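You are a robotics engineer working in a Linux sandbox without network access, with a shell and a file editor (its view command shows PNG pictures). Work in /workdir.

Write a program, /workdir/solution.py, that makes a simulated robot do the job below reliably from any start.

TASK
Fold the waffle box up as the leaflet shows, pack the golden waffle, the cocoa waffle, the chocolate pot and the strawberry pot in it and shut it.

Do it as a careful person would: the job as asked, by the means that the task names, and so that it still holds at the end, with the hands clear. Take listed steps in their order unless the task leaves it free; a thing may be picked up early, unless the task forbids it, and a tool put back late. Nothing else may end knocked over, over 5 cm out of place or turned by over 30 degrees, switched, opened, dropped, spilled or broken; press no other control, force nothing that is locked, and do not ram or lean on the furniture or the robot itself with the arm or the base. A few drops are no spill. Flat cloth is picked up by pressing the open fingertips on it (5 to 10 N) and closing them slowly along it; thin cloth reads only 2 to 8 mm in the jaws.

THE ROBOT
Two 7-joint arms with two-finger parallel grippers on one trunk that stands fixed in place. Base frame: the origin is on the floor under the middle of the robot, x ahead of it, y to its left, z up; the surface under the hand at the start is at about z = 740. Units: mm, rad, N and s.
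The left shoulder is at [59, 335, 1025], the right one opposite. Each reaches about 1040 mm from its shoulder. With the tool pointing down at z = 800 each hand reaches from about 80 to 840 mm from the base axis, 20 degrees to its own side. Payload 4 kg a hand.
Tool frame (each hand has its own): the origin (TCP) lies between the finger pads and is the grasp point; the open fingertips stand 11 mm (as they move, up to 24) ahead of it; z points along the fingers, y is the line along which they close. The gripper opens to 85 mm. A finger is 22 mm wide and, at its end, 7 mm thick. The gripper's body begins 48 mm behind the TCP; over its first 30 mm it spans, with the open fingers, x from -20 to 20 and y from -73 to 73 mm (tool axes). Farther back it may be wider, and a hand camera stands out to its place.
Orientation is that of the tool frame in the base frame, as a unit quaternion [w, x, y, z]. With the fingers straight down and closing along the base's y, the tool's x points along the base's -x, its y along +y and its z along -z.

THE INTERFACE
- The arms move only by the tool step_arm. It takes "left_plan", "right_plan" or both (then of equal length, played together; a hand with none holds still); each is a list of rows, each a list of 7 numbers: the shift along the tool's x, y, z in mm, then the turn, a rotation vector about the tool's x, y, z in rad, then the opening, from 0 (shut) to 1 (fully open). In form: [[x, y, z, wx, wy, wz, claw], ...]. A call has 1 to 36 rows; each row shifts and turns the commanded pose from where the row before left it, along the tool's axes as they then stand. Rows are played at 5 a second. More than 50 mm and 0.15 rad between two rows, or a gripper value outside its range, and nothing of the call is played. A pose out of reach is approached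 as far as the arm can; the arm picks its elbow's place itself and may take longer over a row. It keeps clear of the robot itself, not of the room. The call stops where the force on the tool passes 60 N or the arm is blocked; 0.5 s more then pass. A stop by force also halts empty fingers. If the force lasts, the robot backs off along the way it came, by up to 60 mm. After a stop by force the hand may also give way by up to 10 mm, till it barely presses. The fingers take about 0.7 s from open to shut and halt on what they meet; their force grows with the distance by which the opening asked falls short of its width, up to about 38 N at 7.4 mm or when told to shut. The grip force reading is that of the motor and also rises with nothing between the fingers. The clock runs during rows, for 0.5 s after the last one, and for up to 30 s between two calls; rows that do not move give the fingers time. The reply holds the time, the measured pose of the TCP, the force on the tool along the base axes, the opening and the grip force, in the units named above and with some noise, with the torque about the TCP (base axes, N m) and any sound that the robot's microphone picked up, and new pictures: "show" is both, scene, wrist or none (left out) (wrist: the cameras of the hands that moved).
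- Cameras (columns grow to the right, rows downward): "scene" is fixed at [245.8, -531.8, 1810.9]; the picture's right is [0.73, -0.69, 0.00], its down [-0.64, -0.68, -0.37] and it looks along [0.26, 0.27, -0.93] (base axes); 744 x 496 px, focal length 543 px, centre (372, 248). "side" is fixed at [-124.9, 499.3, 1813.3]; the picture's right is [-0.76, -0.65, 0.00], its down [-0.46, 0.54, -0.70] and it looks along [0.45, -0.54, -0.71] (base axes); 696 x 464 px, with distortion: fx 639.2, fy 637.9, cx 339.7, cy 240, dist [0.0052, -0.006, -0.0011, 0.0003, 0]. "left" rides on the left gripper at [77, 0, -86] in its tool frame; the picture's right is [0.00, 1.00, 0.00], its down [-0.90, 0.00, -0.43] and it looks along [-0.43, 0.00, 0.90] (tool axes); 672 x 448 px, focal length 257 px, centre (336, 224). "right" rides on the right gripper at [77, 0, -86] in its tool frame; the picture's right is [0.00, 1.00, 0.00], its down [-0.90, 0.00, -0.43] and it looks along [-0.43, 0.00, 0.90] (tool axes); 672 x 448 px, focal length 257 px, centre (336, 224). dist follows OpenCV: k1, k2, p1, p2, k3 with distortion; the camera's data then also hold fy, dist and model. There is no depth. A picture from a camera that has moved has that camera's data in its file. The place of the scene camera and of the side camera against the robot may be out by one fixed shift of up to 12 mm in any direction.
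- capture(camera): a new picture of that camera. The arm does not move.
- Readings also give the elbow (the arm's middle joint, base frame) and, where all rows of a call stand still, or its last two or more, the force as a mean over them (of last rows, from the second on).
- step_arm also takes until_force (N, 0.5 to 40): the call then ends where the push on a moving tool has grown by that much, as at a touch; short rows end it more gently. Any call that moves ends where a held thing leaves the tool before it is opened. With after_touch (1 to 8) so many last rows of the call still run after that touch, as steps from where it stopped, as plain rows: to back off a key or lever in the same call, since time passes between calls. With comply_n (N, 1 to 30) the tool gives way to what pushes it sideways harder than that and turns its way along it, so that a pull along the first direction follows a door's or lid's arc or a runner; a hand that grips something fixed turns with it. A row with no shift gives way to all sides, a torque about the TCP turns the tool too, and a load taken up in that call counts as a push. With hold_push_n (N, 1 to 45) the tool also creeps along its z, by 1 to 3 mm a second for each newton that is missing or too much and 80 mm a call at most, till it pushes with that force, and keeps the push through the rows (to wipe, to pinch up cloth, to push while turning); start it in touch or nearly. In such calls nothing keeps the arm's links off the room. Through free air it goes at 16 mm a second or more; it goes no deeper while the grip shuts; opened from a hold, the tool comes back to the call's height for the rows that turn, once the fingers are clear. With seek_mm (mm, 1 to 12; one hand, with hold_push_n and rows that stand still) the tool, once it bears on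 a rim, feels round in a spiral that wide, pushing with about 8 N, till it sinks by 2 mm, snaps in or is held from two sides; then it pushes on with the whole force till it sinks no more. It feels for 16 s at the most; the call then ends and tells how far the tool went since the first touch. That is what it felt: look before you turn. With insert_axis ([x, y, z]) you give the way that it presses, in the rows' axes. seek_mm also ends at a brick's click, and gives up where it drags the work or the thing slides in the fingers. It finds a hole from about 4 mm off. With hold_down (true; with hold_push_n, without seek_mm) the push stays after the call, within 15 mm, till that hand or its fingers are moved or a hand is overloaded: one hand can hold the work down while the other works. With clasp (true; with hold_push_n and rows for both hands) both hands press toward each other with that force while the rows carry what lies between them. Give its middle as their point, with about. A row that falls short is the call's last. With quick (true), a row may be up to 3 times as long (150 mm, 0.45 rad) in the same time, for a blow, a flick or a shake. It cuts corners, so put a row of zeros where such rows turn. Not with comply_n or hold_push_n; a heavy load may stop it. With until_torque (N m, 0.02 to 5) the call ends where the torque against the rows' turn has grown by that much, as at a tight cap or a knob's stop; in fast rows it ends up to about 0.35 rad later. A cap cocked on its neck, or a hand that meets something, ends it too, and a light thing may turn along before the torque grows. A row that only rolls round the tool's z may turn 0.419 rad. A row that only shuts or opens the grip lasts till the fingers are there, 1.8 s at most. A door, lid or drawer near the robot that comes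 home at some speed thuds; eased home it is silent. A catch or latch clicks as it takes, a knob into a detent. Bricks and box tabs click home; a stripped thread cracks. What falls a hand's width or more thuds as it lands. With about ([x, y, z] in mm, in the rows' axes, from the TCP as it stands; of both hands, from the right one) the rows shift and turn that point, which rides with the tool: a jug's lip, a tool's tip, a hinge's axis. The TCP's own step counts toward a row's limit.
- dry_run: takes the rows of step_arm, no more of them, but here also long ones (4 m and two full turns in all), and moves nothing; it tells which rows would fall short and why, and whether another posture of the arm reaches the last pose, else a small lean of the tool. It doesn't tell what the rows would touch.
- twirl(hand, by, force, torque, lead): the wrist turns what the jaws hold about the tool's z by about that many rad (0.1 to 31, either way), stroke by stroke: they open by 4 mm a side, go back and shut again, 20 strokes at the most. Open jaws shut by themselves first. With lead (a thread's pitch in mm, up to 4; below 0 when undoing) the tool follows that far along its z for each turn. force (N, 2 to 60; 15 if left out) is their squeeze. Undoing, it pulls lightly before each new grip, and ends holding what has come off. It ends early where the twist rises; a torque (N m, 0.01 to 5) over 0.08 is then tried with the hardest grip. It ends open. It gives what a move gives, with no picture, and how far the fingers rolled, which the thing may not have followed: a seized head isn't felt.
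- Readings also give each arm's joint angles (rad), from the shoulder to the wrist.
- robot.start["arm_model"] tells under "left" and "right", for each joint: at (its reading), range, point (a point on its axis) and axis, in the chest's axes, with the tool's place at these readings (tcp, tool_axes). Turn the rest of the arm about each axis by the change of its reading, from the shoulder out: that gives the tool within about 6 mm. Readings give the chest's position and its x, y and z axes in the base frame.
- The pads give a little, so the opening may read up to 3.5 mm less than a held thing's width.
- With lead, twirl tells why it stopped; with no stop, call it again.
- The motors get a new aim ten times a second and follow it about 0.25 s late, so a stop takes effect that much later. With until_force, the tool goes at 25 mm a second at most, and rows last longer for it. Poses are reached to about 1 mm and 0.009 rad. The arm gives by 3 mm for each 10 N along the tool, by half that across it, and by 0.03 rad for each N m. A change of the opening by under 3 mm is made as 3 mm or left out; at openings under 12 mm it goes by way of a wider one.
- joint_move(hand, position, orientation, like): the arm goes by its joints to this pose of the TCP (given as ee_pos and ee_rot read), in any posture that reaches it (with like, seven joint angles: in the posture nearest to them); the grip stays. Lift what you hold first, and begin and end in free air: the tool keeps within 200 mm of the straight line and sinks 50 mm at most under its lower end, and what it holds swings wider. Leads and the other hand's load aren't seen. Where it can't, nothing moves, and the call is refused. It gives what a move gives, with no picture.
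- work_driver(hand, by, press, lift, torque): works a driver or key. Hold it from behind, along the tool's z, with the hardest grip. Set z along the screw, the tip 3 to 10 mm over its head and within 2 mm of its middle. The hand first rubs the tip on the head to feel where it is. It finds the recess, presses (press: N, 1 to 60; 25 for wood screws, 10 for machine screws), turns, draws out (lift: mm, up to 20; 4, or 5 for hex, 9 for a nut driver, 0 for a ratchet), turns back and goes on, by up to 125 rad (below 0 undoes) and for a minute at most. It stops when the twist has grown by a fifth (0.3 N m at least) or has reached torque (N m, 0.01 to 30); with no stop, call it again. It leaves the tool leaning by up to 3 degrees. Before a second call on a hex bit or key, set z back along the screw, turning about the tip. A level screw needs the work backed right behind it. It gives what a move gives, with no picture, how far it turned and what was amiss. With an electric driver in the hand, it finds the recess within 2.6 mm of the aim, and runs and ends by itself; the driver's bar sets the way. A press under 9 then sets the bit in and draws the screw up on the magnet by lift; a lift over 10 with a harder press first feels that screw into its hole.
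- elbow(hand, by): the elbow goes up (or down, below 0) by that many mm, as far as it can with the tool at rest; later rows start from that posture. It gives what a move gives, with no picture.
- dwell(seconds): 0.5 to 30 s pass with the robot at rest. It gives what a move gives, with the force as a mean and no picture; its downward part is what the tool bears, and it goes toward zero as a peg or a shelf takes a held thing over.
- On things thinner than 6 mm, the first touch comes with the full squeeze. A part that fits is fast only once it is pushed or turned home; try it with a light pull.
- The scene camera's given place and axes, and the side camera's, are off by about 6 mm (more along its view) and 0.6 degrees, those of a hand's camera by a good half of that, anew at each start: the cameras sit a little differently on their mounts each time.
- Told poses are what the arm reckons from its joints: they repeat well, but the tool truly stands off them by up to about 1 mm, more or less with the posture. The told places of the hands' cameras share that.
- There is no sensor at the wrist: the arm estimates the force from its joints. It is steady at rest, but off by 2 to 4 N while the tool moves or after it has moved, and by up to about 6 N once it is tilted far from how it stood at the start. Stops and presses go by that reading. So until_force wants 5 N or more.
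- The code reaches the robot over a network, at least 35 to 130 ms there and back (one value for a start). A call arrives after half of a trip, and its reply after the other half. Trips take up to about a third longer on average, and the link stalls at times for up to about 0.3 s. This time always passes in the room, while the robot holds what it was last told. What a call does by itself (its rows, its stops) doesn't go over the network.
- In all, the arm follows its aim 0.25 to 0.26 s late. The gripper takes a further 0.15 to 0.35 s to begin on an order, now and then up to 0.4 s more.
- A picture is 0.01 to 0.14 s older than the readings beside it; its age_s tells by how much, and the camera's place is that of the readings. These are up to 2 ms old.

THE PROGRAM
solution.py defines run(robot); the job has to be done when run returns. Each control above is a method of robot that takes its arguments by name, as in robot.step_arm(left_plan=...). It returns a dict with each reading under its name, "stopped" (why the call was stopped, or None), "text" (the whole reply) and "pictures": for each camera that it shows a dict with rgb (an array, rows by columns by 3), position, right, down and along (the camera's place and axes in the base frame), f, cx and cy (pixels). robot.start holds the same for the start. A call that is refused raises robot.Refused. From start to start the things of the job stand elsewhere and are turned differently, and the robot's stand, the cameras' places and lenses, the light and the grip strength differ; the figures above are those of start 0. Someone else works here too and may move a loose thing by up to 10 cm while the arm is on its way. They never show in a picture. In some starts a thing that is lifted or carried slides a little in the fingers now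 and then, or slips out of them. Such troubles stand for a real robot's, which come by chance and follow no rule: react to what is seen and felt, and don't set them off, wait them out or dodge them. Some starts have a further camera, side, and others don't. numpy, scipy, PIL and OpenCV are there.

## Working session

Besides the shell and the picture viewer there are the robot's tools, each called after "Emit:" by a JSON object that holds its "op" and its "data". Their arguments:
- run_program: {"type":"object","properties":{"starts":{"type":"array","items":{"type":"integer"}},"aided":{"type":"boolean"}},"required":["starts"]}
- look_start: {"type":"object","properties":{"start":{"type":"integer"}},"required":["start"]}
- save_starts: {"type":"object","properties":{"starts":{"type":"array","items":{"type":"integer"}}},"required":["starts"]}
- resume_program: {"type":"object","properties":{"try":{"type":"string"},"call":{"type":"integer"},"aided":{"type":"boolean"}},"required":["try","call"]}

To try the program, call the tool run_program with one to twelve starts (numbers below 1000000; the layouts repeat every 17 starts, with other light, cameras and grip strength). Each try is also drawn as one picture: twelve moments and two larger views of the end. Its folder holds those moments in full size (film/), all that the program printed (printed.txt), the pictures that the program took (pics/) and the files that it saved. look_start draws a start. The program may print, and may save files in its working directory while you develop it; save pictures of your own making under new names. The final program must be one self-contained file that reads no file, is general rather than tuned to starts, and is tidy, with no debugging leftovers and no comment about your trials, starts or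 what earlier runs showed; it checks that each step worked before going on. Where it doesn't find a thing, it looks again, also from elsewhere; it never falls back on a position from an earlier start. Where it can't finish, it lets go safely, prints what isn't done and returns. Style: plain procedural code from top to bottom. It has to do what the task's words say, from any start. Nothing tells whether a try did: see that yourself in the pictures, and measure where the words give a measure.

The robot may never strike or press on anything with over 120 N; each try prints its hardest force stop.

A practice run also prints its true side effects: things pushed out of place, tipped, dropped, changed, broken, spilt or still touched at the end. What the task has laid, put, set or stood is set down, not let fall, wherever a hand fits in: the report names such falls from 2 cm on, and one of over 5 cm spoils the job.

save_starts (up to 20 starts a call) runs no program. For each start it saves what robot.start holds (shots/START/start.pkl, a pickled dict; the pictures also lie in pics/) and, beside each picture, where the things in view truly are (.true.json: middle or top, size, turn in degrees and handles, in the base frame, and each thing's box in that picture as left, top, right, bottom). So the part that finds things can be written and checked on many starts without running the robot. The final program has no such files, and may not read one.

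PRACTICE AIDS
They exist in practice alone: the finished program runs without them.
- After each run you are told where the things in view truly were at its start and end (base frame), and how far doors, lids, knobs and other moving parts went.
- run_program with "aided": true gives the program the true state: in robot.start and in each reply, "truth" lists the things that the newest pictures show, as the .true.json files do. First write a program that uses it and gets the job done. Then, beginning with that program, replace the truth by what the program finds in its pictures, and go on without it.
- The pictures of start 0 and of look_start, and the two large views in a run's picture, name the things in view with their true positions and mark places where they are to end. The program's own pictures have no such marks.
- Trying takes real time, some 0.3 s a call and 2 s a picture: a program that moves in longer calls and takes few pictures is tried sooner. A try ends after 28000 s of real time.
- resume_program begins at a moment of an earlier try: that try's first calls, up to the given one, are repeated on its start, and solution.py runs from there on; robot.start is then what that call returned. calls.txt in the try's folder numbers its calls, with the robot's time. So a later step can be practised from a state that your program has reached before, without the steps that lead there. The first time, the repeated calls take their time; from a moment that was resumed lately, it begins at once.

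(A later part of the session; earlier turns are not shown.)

```bash
cd /workdir && sed -n 420,1220p solution.py | sed -n '330,800p'
```

```text
def overfold(hand, panel, hinge, out, length, gap, top, seconds, enough):
    """Fold a panel well past upright and hold it there, so that its crease sets."""
    for preload, aside in ((10, 0), (12, 8), (8, -8), (13, 0), (10, 14)):
        if S['shape'].get(panel, 0) >= enough:
            return
        spot = vec(*hinge) + aside * compass(out + 90)[:2]
        yaw, away = (180, 180) if out == -90 else (90, 90 * SIDE[hand])
        on_arc, angle = edge_poses(spot, out, yaw, away, gap), S['shape'].get(panel, 0) - 22
        if angle < 10:
            path, angle = lift_edge(hand, on_arc, length, preload), 36
        else:
            travel(hand, on_arc(angle, length + 15, 50))
            path, top = [on_arc(angle, length + 15), on_arc(angle, length - 8)], top + 3
        move(hand, *path, *[on_arc(a, length - 11, 0, 1) for a in (*range(angle + 10, top - 6, 14), top)])
        wait(seconds)
        move(hand, *[on_arc(a, length - 8) for a in range(top - 18, 84, -20)], on_arc(80, length - 6),
             on_arc(68, length + 2), on_arc(62, length + 15), on_arc(62, length + 15, 40))
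        view = 60 if hand == 'left' else min(hinge[1] - 50 * (out != -90), -150)
        S['shape'][panel] = panel_angle(panel, look_from(hand, 0, view, 300, 90))
        if S['shape'][panel] < 60:
            S['shape'][panel] = 0
            locate_past_holder()
    if S['shape'][panel] < enough:
        raise Trouble('the %s does not stay up' % panel)


def slide_box(side, goal):
    """Right hand: take a side wall and slide the box to a new place (x, y, yaw)."""
    start = S['box']

    def on_wall(x, y, yaw, gap):
        place = to_world(((FLOOR_U + 1.5) * SIGN[side], 0, 28), (x, y, yaw))
        return place + tip_depth(gap) * Z, turn(Z, yaw + 90) @ DOWN, gap
    travel('right', raised(on_wall(*start, 44), 60))
    move('right', on_wall(*start, 44), *ramp(on_wall, [(*start, 44), (*start, 0), (*start, 0)], [6, 2]))
    rows = int(max(np.linalg.norm(goal[:2] - start[:2]) / 10, abs(goal[2] - start[2]) / 2)) + 1
    move('right', *ramp(on_wall, [(*start, 0), (*goal, 0), (*goal, 0)], [rows, 2]))
    move('right', *[on_wall(*goal, 30)] * 4, raised(on_wall(*goal, 30), 80))
    S['box'] = goal


def bring_box(side, needs):
    """Slide the box, if need be, to where the next steps have room and both hands reach it."""
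    for _ in range(3):
        if distance(best_place(*needs), S['box']) == 0:
            return
        release()
        park('left')
        locate_box('right', -40)
        slide_box(side, best_place(*needs))
        locate_box('right', -40)


def fold_side(side):
    """One hand pins the floor and the other folds a side up."""
    if side == 'far':
        hand = 'right'
        steady('left', 0, 50, 30, 90)
    else:
        hand = 'left'
        steady('right', 40, -55, 28, -90)
    brace(4 * SIGN[side], 0)
    overfold(hand, side + ' side', (FLOOR_U * SIGN[side], 0), 90 - 90 * SIGN[side], 53.1, 60, 148, 6, 69)


def fold_sides():
    """Fold up a side that has room as the blank lies; by it, bring the box into place; then the other."""
    spare = {side: margins(S['box'][None], *needs)[0] for side, needs in SIDE_NEEDS.items()}
    first, second = ('near', 'far') if spare['near'] > min(spare['far'], 12) else ('far', 'near')
    fold_side(first)
    bring_box(first, FRONT_NEEDS)
    fold_side(second)


def sweep_ear(hand, side, end):
    """Sweep an ear inward round its upright hinge, well past square, and let it spring back."""
    c, s = cos_sin(82)
    up, inward, lengthwise = vec(c * side, 0, s), vec(-s * side, 0, c), vec(0, end, 0)
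    axes = attitude(180, 12, 90 * end)

    def behind_ear(angle, off=13):
        c, s = cos_sin(angle)
        point = vec(FLOOR_U * side, 90 * end, 0) + 16 * up
        return tips_at(point + 36 * (c * lengthwise + s * inward) + off * (s * lengthwise - c * inward), axes)
    travel(hand, raised(behind_ear(0, 34), 70), 90)
    move(hand, behind_ear(0, 34), *[behind_ear(angle) for angle in range(0, 151, 15)])
    wait(3)
    move(hand, behind_ear(130), behind_ear(100), behind_ear(85), raised(behind_ear(85), 70))


def fold_ears(hand, end, sign):
    """Sweep in the two ears at one end of the box till a picture shows that they stay in."""
    ears = {'%s %s ear' % (side, end): SIGN[side] for side in ('near', 'far')}
    for _ in range(3):
        standing_out = [ear for ear in ears if not S['shape'].get(ear)]
        if not standing_out:
            return
        for ear in standing_out:
            sweep_ear(hand, ears[ear], sign)
        picture = look_from(hand, 0, 135 * sign, 300, 90)
        for ear in standing_out:
            S['shape'][ear] = 0 if panel_angle(ear, picture, (0, 84)) == 0 else 84
    raise Trouble('the %s ears do not stay in' % end)


def fold_back_ears():
    steady('left', 0, 50, 30, 90)
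    fold_ears('right', 'back', -1)


def straighten(side):
    """Left hand: push a side wall upright again, so that its ears lie level."""
    def beside_wall(off, z=35):
        return tips_at((side * (FLOOR_U + 12 + off), 70, z), attitude(180, 24, 90))
    travel('left', beside_wall(28, 80), 80)
    move('left', beside_wall(28), beside_wall(18))
    move('left', *[beside_wall(0)] * 8, step=4)
    move('left', beside_wall(10), beside_wall(20), beside_wall(20, 80))


def fold_front_ears():
    steady('right', 0, -65, 28, -90)
    fold_ears('left', 'front', 1)
    for side in (1, -1):
        straighten(side)


def crease_inner_wall():
    """Fold the inner wall right over onto the flat front wall, so that it stands up afterwards."""
    lifting, rolling = edge_poses((0, 151), 90, 180, 180, 50), edge_poses((0, 148), 90, 180, 180, 50)
    for preload in (9, 11, 7, 12, 9):
        move('left', *lift_edge('left', lifting, 52, preload), lifting(46, 41, 0, 1), lifting(60, 41, 0, 1),
             *[rolling(a, 43, 2, 1) for a in (75, 90, 105, 120)],
             *[rolling(a, 41, 4, 1) for a in (135, 150, 165, 176)])
        wait(5)
        move('left', rolling(150, 42, 4), rolling(120, 44, 3), rolling(90, 46, 3), rolling(70, 52),
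             rolling(60, 62), rolling(60, 62, 30))
        if panel_angle('inner wall', look_from('left', 0, 150, 300, 90)) > 60:
            S['shape']['inner wall'] = 92
            return
        locate_past_holder()
    raise Trouble('the inner wall does not stay up')


def outside_front(v, z, lean, gap):
    """Left hand astride the front wall; (v, z) is the inner edge of the outer fingertip."""
    axes = attitude(180, lean, 90)
    return tips_at((0, v, z), axes, gap, 0, np.sign(box_axes()[:, 1] @ axes[:, 1]) * gap / 2)


def over_front(u, z, tilt, gap):
    """Left hand astride the front wall and tilted along it, so that its knuckles press on top."""
    return tips_at((u, 90, z), attitude(180, tilt, 180), gap, -11)


def roll_front():
    """Raise the front wall with one finger, then pinch the inner wall down over the ears with the other."""
    on_arc, length = edge_poses((0, FLOOR_V), 90, 180, 180, OPEN, 8, 0), 59.7
    travel('left', on_arc(0, length + 16, 75))
    move('left', on_arc(0, length + 14, 15), on_arc(0, length + 8, 2), on_arc(0, length + 4, -2))
    move('left', on_arc(0, length - 6, -2), step=2.5)
    S['shape']['front wall'] = 50
    move('left', *[on_arc(a, length - 6) for a in (0, 6, 13, 20, 28, 36)])
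    move('left', on_arc(46, length - 9, 0, 1), on_arc(60, length - 12, 0, 1))
    move('left', outside_front(112, 36, 25, OPEN), outside_front(100, 38, 36, OPEN), outside_front(93, 38, 36, OPEN))
    move('left', *ramp(outside_front, [(93, 38, 36, OPEN), (93, 38, 36, 40)], [10]))
    move('left', *ramp(outside_front, [(93, 38, 36, 40), (93, 38, 24, 34), (93, 37, 12, 28), (93, 35, 0, 23),
                                       (93, 30, 0, 16), (93, 26, 0, 10), (93, 24, 0, 0), (93, 24, 0, 0)], [4] * 7))
    if jaw_width('left') < 2.5:
        raise Trouble('the front wall is not between the fingers')


def latch_front():
    """Press on the wall's top while squeezing and easing the wall, till both tabs have clicked home."""
    move('left', *[over_front(-11, 28, 0, 9)] * 6)
    move('left', *ramp(over_front, [(-11, 28, 0, 9), (30, 16, 42, 9)], [10]))
    for force in (30, 32, 34, 34, 34):
        reply = move('left', *ramp(over_front, [(30, 16, 42, 9), (30, -14, 42, 9), (30, -14, 42, 9)], [12, 2]))
        z = -np.clip(14 * force / max(reply['left_wrist_force'][2], 1), 10, 21)
        move('left', *[over_front(30, z, 42, 0)] * 5, *[over_front(30, z - 3, 42, 0)] * 4)
        move('left', *[over_front(30, z, 42, 14)] * 7)
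        move('left', *[over_front(30, 10, 42, 14)] * 3)
        if S['clicks'] >= 2:
            break
    move('left', *[over_front(30, 20, 42, 40)] * 4, over_front(0, 80, 42, 40))
    if S['clicks'] < 2:
        raise Trouble('the tabs of the inner wall did not click home')


def fold_front():
    steady('right', 0, -65, 28, -90)
    brace(0, 4)
    if not S['shape'].get('inner wall'):
        crease_inner_wall()
    roll_front()
    latch_front()
    S['shape'].update({'front wall': 90, 'wall top': 88, 'inner wall': 92, 'far side': 89, 'near side': 89,
                       'far front ear': 90, 'near front ear': 90})
    park('left')


def crease_lid():
    """Crease the flap and the wings while the table backs the lid."""
    bring_box('far', LID_NEEDS)
    steady('left', 0, -200, 38, 100)
    brace(0, -4)
    overfold('right', 'flap', (0, -323), -90, 46, 40, 135, 3, 60)
    for side in ('far', 'near'):
        brace(4 * SIGN[side], 0)
        overfold('right', side + ' wing', (LID_U * SIGN[side], -255), 90 - 90 * SIGN[side], 45.7, 50, 160, 6, 87)


def on_flap(wall, lid, lean, gap, rise=0):
    """Right hand on the flap, with the back wall and the lid at these angles."""
    (wall_c, wall_s), (lid_c, lid_s) = cos_sin(wall), cos_sin(wall + lid)
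    hinge = (0, -FLOOR_V - WALL * wall_c - LID_LENGTH * lid_c, 0.7 + WALL * wall_s + LID_LENGTH * lid_s)
    axes = attitude(180, lean, 90)
    return tips_at(vec(*hinge) - (12 + rise) * (axes[:, 2] @ box_axes()), axes, gap)


def raise_lid():
    """Take the lid by its flap, and break the creases of the lid and of the back wall."""
    steady('left', 0, 18, 18, 90, 24)
    travel('right', on_flap(0, 0, 0, 56, 90))
    move('right', on_flap(0, 0, 0, 56, 30), on_flap(0, 0, 0, 56),
         *ramp(on_flap, [(0, 0, 0, 56), (0, 0, 0, 0), (0, 0, 0, 0)], [5, 3]))
    if jaw_width('right') < 0.7:
        raise Trouble('the flap is not between the fingers')
    move('right', *ramp(on_flap, [(0, 0, 0, 0), (3, 30, 10, 0), (8, 60, 22, 0), (10, 75, 28, 0)], [4, 4, 3]))
    wait(1)
    move('right', *ramp(on_flap, [(10, 75, 28, 0), (30, 55, 30, 0), (55, 30, 30, 0), (80, 8, 30, 0)], [8, 8, 12]))
    wait(4)
    move('right', *ramp(on_flap, [(80, 8, 30, 0), (55, 22, 26, 0), (30, 32, 22, 0)], [3, 3]))
    move('right', *ramp(on_flap, [(30, 32, 22, 0, 0), (30, 32, 22, 40, 0), (30, 32, 22, 40, 60)], [4, 3]))
    before = dict(S['shape'])
    S['shape'].update({'back wall': 28, 'lid': 30, 'flap': 56})
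    if panel_angle('lid', look_from('right', 0, -300, 380, 90, 270), range(-28, 60, 4)) < 8:
        S['shape'] = before
        raise Trouble('the lid does not stay up')
    park('right', 270)
    release()


# ---------------------------------------------------------------- packing

def is_packed(name, picture):
    """Whether a piece of food lies at its place, or between that and the nearest walls."""
    place = FOOD[name]['place']
    seen = see_food(name, picture, to_world((*place, 0)), 70, TABLE + CARD)
    if not seen:
        return False
    u, v = (to_box((*seen[0], TABLE))[:2] - place) * np.sign(place)
    return -11 < u < 18 and -12 < v < 30


def find_food(names, first_view):
    """Places and directions of these pieces of food, from as many views as it takes."""
    views = [(0, 130, 330, 90), (130, 200, 330, 180), (0, -20, 330, 90), (0, 200, 330, 250)]
    seen = dict.fromkeys(names)
    for view in views[first_view:] + views[:first_view]:
        picture = look_from('left', *view)
        seen = {name: seen[name] or see_food(name, picture, to_world((0, 180, 0)), 340, TABLE + TRAY) for name in seen}
        if all(seen.values()):
            break
    if not any(seen.values()):
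        raise Trouble('the %s is not to be seen' % names[0])
    return {name: found for name, found in seen.items() if found}


def fingers_fit(name, seen, yaw, shift):
    """Whether the open fingers, going down round this piece, stay clear of the others."""
    half = FOOD[name]['width'] / 2 + 14
    fingers = vec(*[(x + shift, y, 0) for x in (-11, 0, 11) for y in (-half, half)]) @ turn(Z, yaw).T
    for other in seen.keys() - {name}:
        (place, direction), food = seen[other], FOOD[other]
        x, y, _ = ((fingers + vec(*(seen[name][0] - place), 0)) @ turn(Z, direction)).T
        beyond_end = np.maximum(np.abs(x) - (food['length'] - food['width']) / 2, 0)
        if np.hypot(beyond_end, y).min() < food['width'] / 2 + 3:
            return False
    return True


def free_grips(name, seen, attempt=0):
    """Yaws of the hand, and shifts from the middle of a piece, at which the fingers have room."""
    if 'waffle' in name:
        grips = [((seen[name][1] - 45) % 180 + 45, shift) for shift in (0, -15, 15, -28, 28)]
    else:
        grips = [(yaw, 0) for yaw in np.roll((135, 90, 180, 112, 157, 67, 202, 45), -attempt)]
    return [grip for grip in grips if fingers_fit(name, seen, *grip)]


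def choose_grip(name, seen, attempt):
    """The pose to grip a piece; for a grip off its middle, also the step that draws it free."""
    food, place, grips = FOOD[name], seen[name][0], free_grips(name, seen, attempt)
    if not grips:
        raise Trouble('another piece lies too near the %s' % name)
    yaw, shift = grips[0]
    middle = vec(*place, TABLE + TRAY + food['height'] + tip_depth(food['grip']))
    pose = middle + shift * compass(yaw), turn(Z, yaw) @ DOWN, food['width'] + 14
    if not shift:
        return pose, None
    away = min((place - seen[other][0] for other in seen if other != name), key=np.linalg.norm)
    return pose, 16 * np.sign(away @ pose[1][:2, 1]) * pose[1][:, 1]


def close_in(name, seen, attempt):
    """Come down over a piece of food till it is seen just under the fingers; gives the grip for it."""
    for height, clearance in ((55, 75), (28, 0), (28, 0), (28, 0), (28, 0)):
        travel('left', raised(choose_grip(name, seen, attempt)[0], height), clearance, settle=3)
        picture, (place, direction) = look('left'), seen[name]
        now = {each: see_food(each, picture, seen[each][0], 80, TABLE + TRAY) for each in seen}
        if not now[name]:
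            break
        seen = {each: now[each] or seen[each] for each in seen}
        turned = (now[name][1] - direction + 90) % 180 - 90
        if not clearance and np.linalg.norm(now[name][0] - place) < 4 and abs(turned) < 4:
            return choose_grip(name, seen, attempt)
    raise Trouble('the %s is not under the fingers' % name)


def lower(pose):
    """Left hand: go down gently; tells whether it got there without meeting anything too early."""
    move('left', pose, step=5, until_force=6)
    return measured('left')[0][2] < pose[0][2] + 9


def carry(*path):
    """Left hand: carry the food along a path; tells whether it got there with no slip and no knock."""
    S['carrying'] = True
    try:
        move('left', *path, step=25)
        return True
    except Trouble as trouble:
        print('Trouble: %s.' % trouble)
        return False
    finally:
        S['carrying'] = False


def deliver(food, pick):
    """Left hand: carry the gripped food low and bring it down in the box, or else take it back."""
    def held_at(u, v, foot):
        return tips_at((u, v, foot + food['height']), attitude(180), food['grip'])
    u, v = food['place']
    if to_box(pick[0])[1] > 150:
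        path = [raised(pick, 38), held_at(u, 150, 42), held_at(u, 135, WALL + 15)]
    else:
        path = [raised(pick, WALL + 13)]
    arrived = carry(raised(pick, 12), *path, held_at(u, v, WALL + 15), held_at(u, v, 30))
    if not (arrived and lower(held_at(u, v, CARD))):
        over_box = to_box(S['aim']['left'][0])[1] < 150
        travel('left', raised(pick, 28), WALL + 15 + food['height'] if over_box else 0)
        lower(pick if arrived else raised(pick, 17))


def fetch(name, seen, attempt):
    """Left hand: put a piece of food in the box; one that can be gripped only by an end is just drawn free."""
    food = FOOD[name]
    pick, aside = close_in(name, seen, attempt)
    move('left', raised(pick, 28))
    if not lower(pick):
        raise Trouble('the fingers do not fit round the %s' % name)
    pick = with_gap(pick, food['grip'])
    if move('left', *[pick] * 10)['left_gripper_force'] < EMPTY_GRIP:
        raise Trouble('the %s is not between the fingers' % name)
    if aside is None:
        deliver(food, pick)
    else:
        move('left', (pick[0] + aside, *pick[1:]), step=4)
    pose = with_gap(S['aim']['left'], food['width'] + 4)
    move('left', *[pose] * 4, raised(pose, 30), raised(pose, 70))


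def pack():
    """Fetch piece after piece till one picture shows all of them at their places in the box."""
    attempts = dict.fromkeys(FOOD, 0)
    while True:
        picture = locate_box('left', -20, 0, 90)
        missing = [name for name in FOOD if not is_packed(name, picture)]
        if not missing:
            return
        seen = find_food(missing, max(attempts[name] for name in missing))
        name = min(seen, key=lambda name: (attempts[name] // 2, all(shift for _, shift in free_grips(name, seen))))
        if attempts[name] == 4:
            raise Trouble('the %s is not in the box' % name)
        try:
            fetch(name, seen, attempts[name])
        except Trouble as trouble:
            print('Trouble: %s.' % trouble)
            withdraw('left')
        attempts[name] += 1


# ---------------------------------------------------------------- shutting

def before_box(v, z, lean):
    """Left hand shut, flat side to the box's front; (v, z) is the fingertips' leading edge."""
    return tips_at((0, v, z), attitude(270, lean, 90), 0, -11)


def behind_box(v, z, lean):
    """Right hand shut, flat side to the box's back; (v, z) is the fingertips' leading edge."""
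    return tips_at((0, v, z), attitude(90, lean, -90), 0, -11)


def on_lid(angle, along):
    """Right hand on top of the lid, so far from its hinge, with the lid shut by this angle."""
    c, s = cos_sin(angle)
    return behind_box(-FLOOR_V + along * s - 0.7 * c, WALL + 0.2 + along * c + 0.7 * s, 0)


def shut():
    """Push the back wall upright against the left hand, roll over onto the lid and tuck the flap in."""
    travel('left', before_box(130, 60, 35))
    move('left', before_box(115, 30, 35), before_box(95, 15, 35))
    move('right', behind_box(-290, 240, 10), behind_box(-290, 110, 15), behind_box(-240, 38, 15))
    move('right', *[behind_box(*key) for key in
                    ((-150, 36, 15), (-125, 40, 12), (-108, 44, 10), (-98, 45, 8), (-92, 45, 6))], step=8)
    move('right', behind_box(-92, 52, 4), behind_box(-89, 59, 2), behind_box(-80, 68, 0), step=4)
    move('right', on_lid(55, 22), on_lid(60, 25), on_lid(64, 45), on_lid(68, 70), step=6)
    move('left', before_box(150, 25, 35), before_box(150, 60, 4), before_box(135, 60, 4))
    move('left', before_box(85, 60, 4), step=4)
    move('right', on_lid(72, 70), on_lid(76, 70), on_lid(80, 70), step=2)
    move('left', before_box(100, 64, 4), before_box(130, 100, 10), step=8)
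    move('right', on_lid(84, 90), on_lid(88, 120), on_lid(92, 150), step=8)
    wait(8)
    move('right', behind_box(58, 75, 0), step=5)
    S['shape'].update({'back wall': 90, 'lid': 90, 'flap': 88})
    park('left')
    picture = look_from('right', 0, -5, 240, 90, 90)
    park('right', 270)
    track_box([picture], 24, 6)
    if panel_angle('lid', picture, range(40, 92)) < 88 or is_packed('strawberry pot', picture):
        raise Trouble('the lid does not stay shut')


# ---------------------------------------------------------------- the job

STEPS = (('finding the blank', survey),
         ('folding the sides up', fold_sides),
         ('folding the back ears in', fold_back_ears),
         ('folding the front ears in', fold_front_ears),
         ('folding the front wall', fold_front),
         ('creasing the flap and the wings', crease_lid),
         ('raising the back wall and the lid', raise_lid),
         ('packing the waffles and pots', pack),
         ('shutting the lid', shut))


def begin(robot):
    S.clear()
    S.update(robot=robot, reply=robot.start, model=robot.start['arm_model'], hold=None, carrying=False, clicks=0,
             shape={}, wood={}, mounts={hand: np.zeros(6) for hand in HANDS}, box=vec(*SEARCH_MIDDLE))
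    S['aim'] = {hand: (*measured(hand), OPEN) for hand in HANDS}


def run(robot):
    """Take the steps in order; one that goes wrong is tried once more with the hands drawn clear."""
    begin(robot)
    for number, (_, step) in enumerate(STEPS):
        for _ in range(2):
            try:
                step()
                break
            except (Trouble, robot.Refused) as trouble:
                print('Trouble: %s.' % trouble)
                for hand in sorted(HANDS, key=lambda hand: bool(S['hold']) and S['hold'][0] == hand):
                    withdraw(hand)
        else:
            print('Not done: %s.' % ', '.join(name for name, _ in STEPS[number:]))
```

View /workdir/ends_085.png

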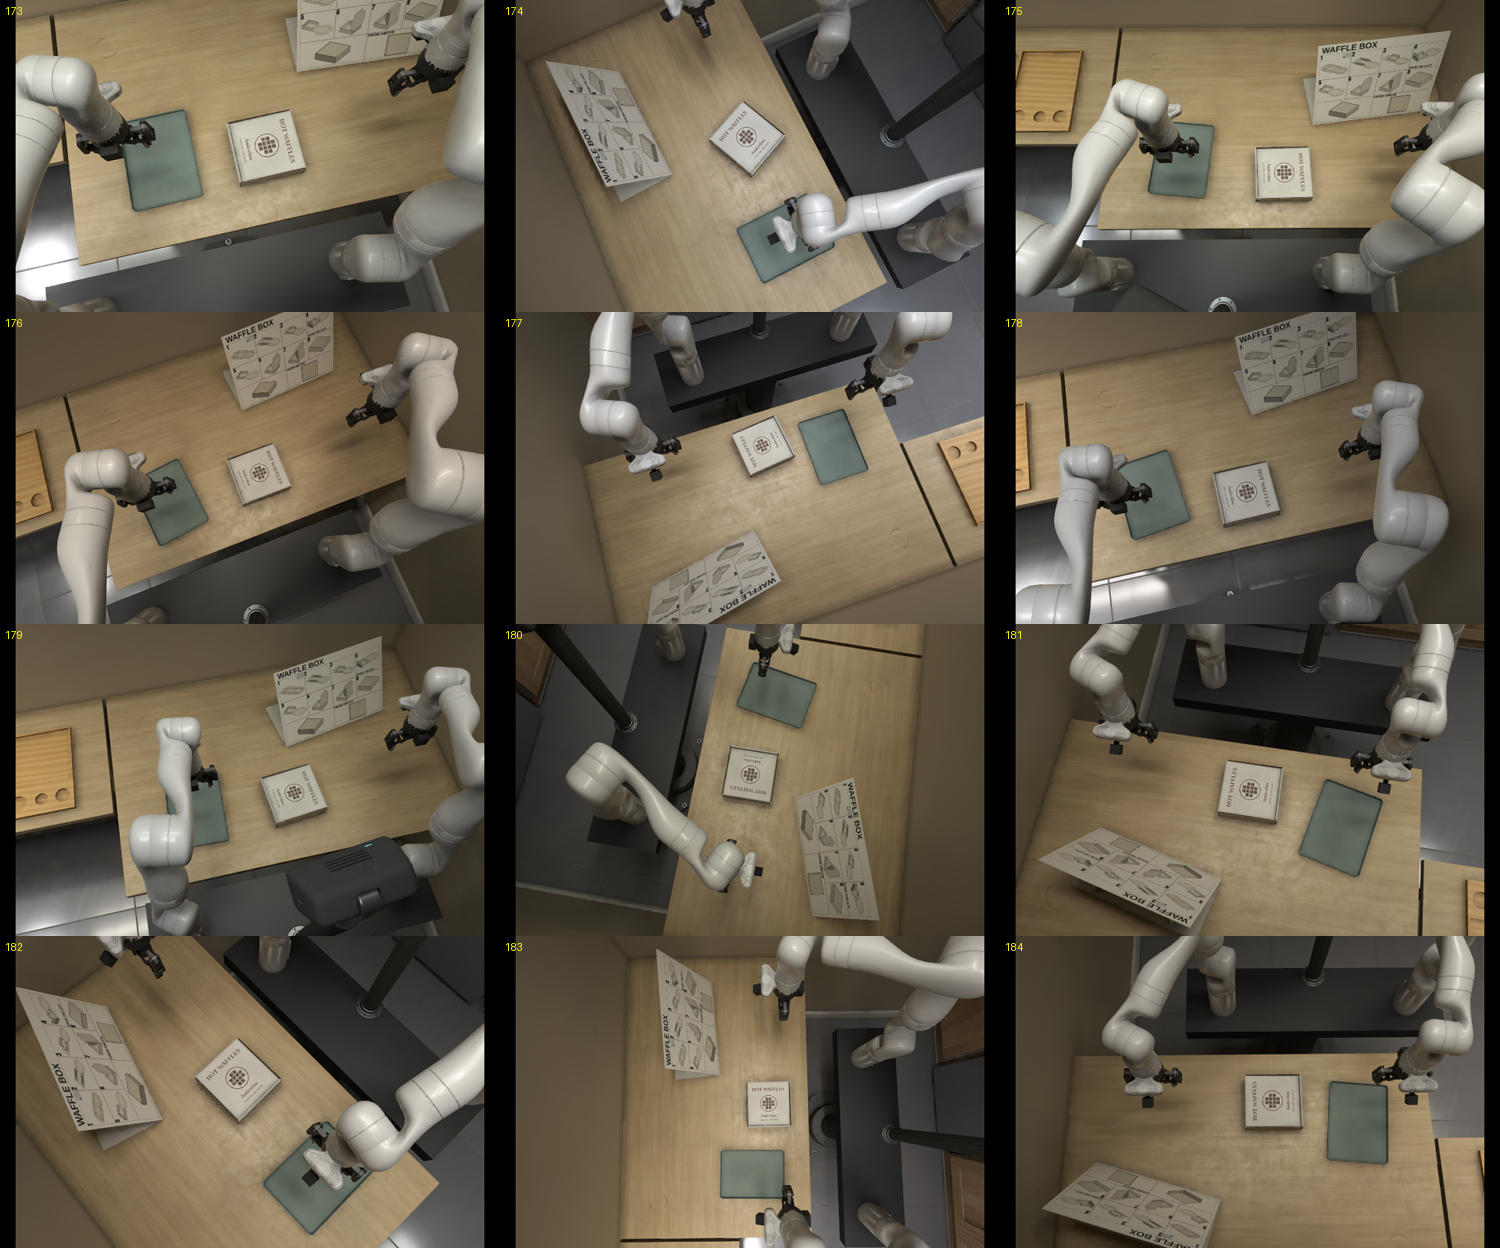

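```bash
cd /workdir && tail -n 8 solution.py; for d in runs/085_start*; do cmp -s $d/solution.py solution.py && echo -n "same "; done; echo; grep -nE "open\(|pickle|truth|np\.load|imread|imwrite|json" solution.py; awk '{print $4}' runs/085_start*/calls.txt | sort | uniq -c
```

```text
                break
            except (Trouble, robot.Refused) as trouble:
                print('Trouble: %s.' % trouble)
                for hand in sorted(HANDS, key=lambda hand: bool(S['hold']) and S['hold'][0] == hand):
                    withdraw(hand)
        else:
            print('Not done: %s.' % ', '.join(name for name, _ in STEPS[number:]))
            return
same same same same same same same same same same same same 
    512 capture
    158 dwell
     25 joint_move
   2372 step_arm
```

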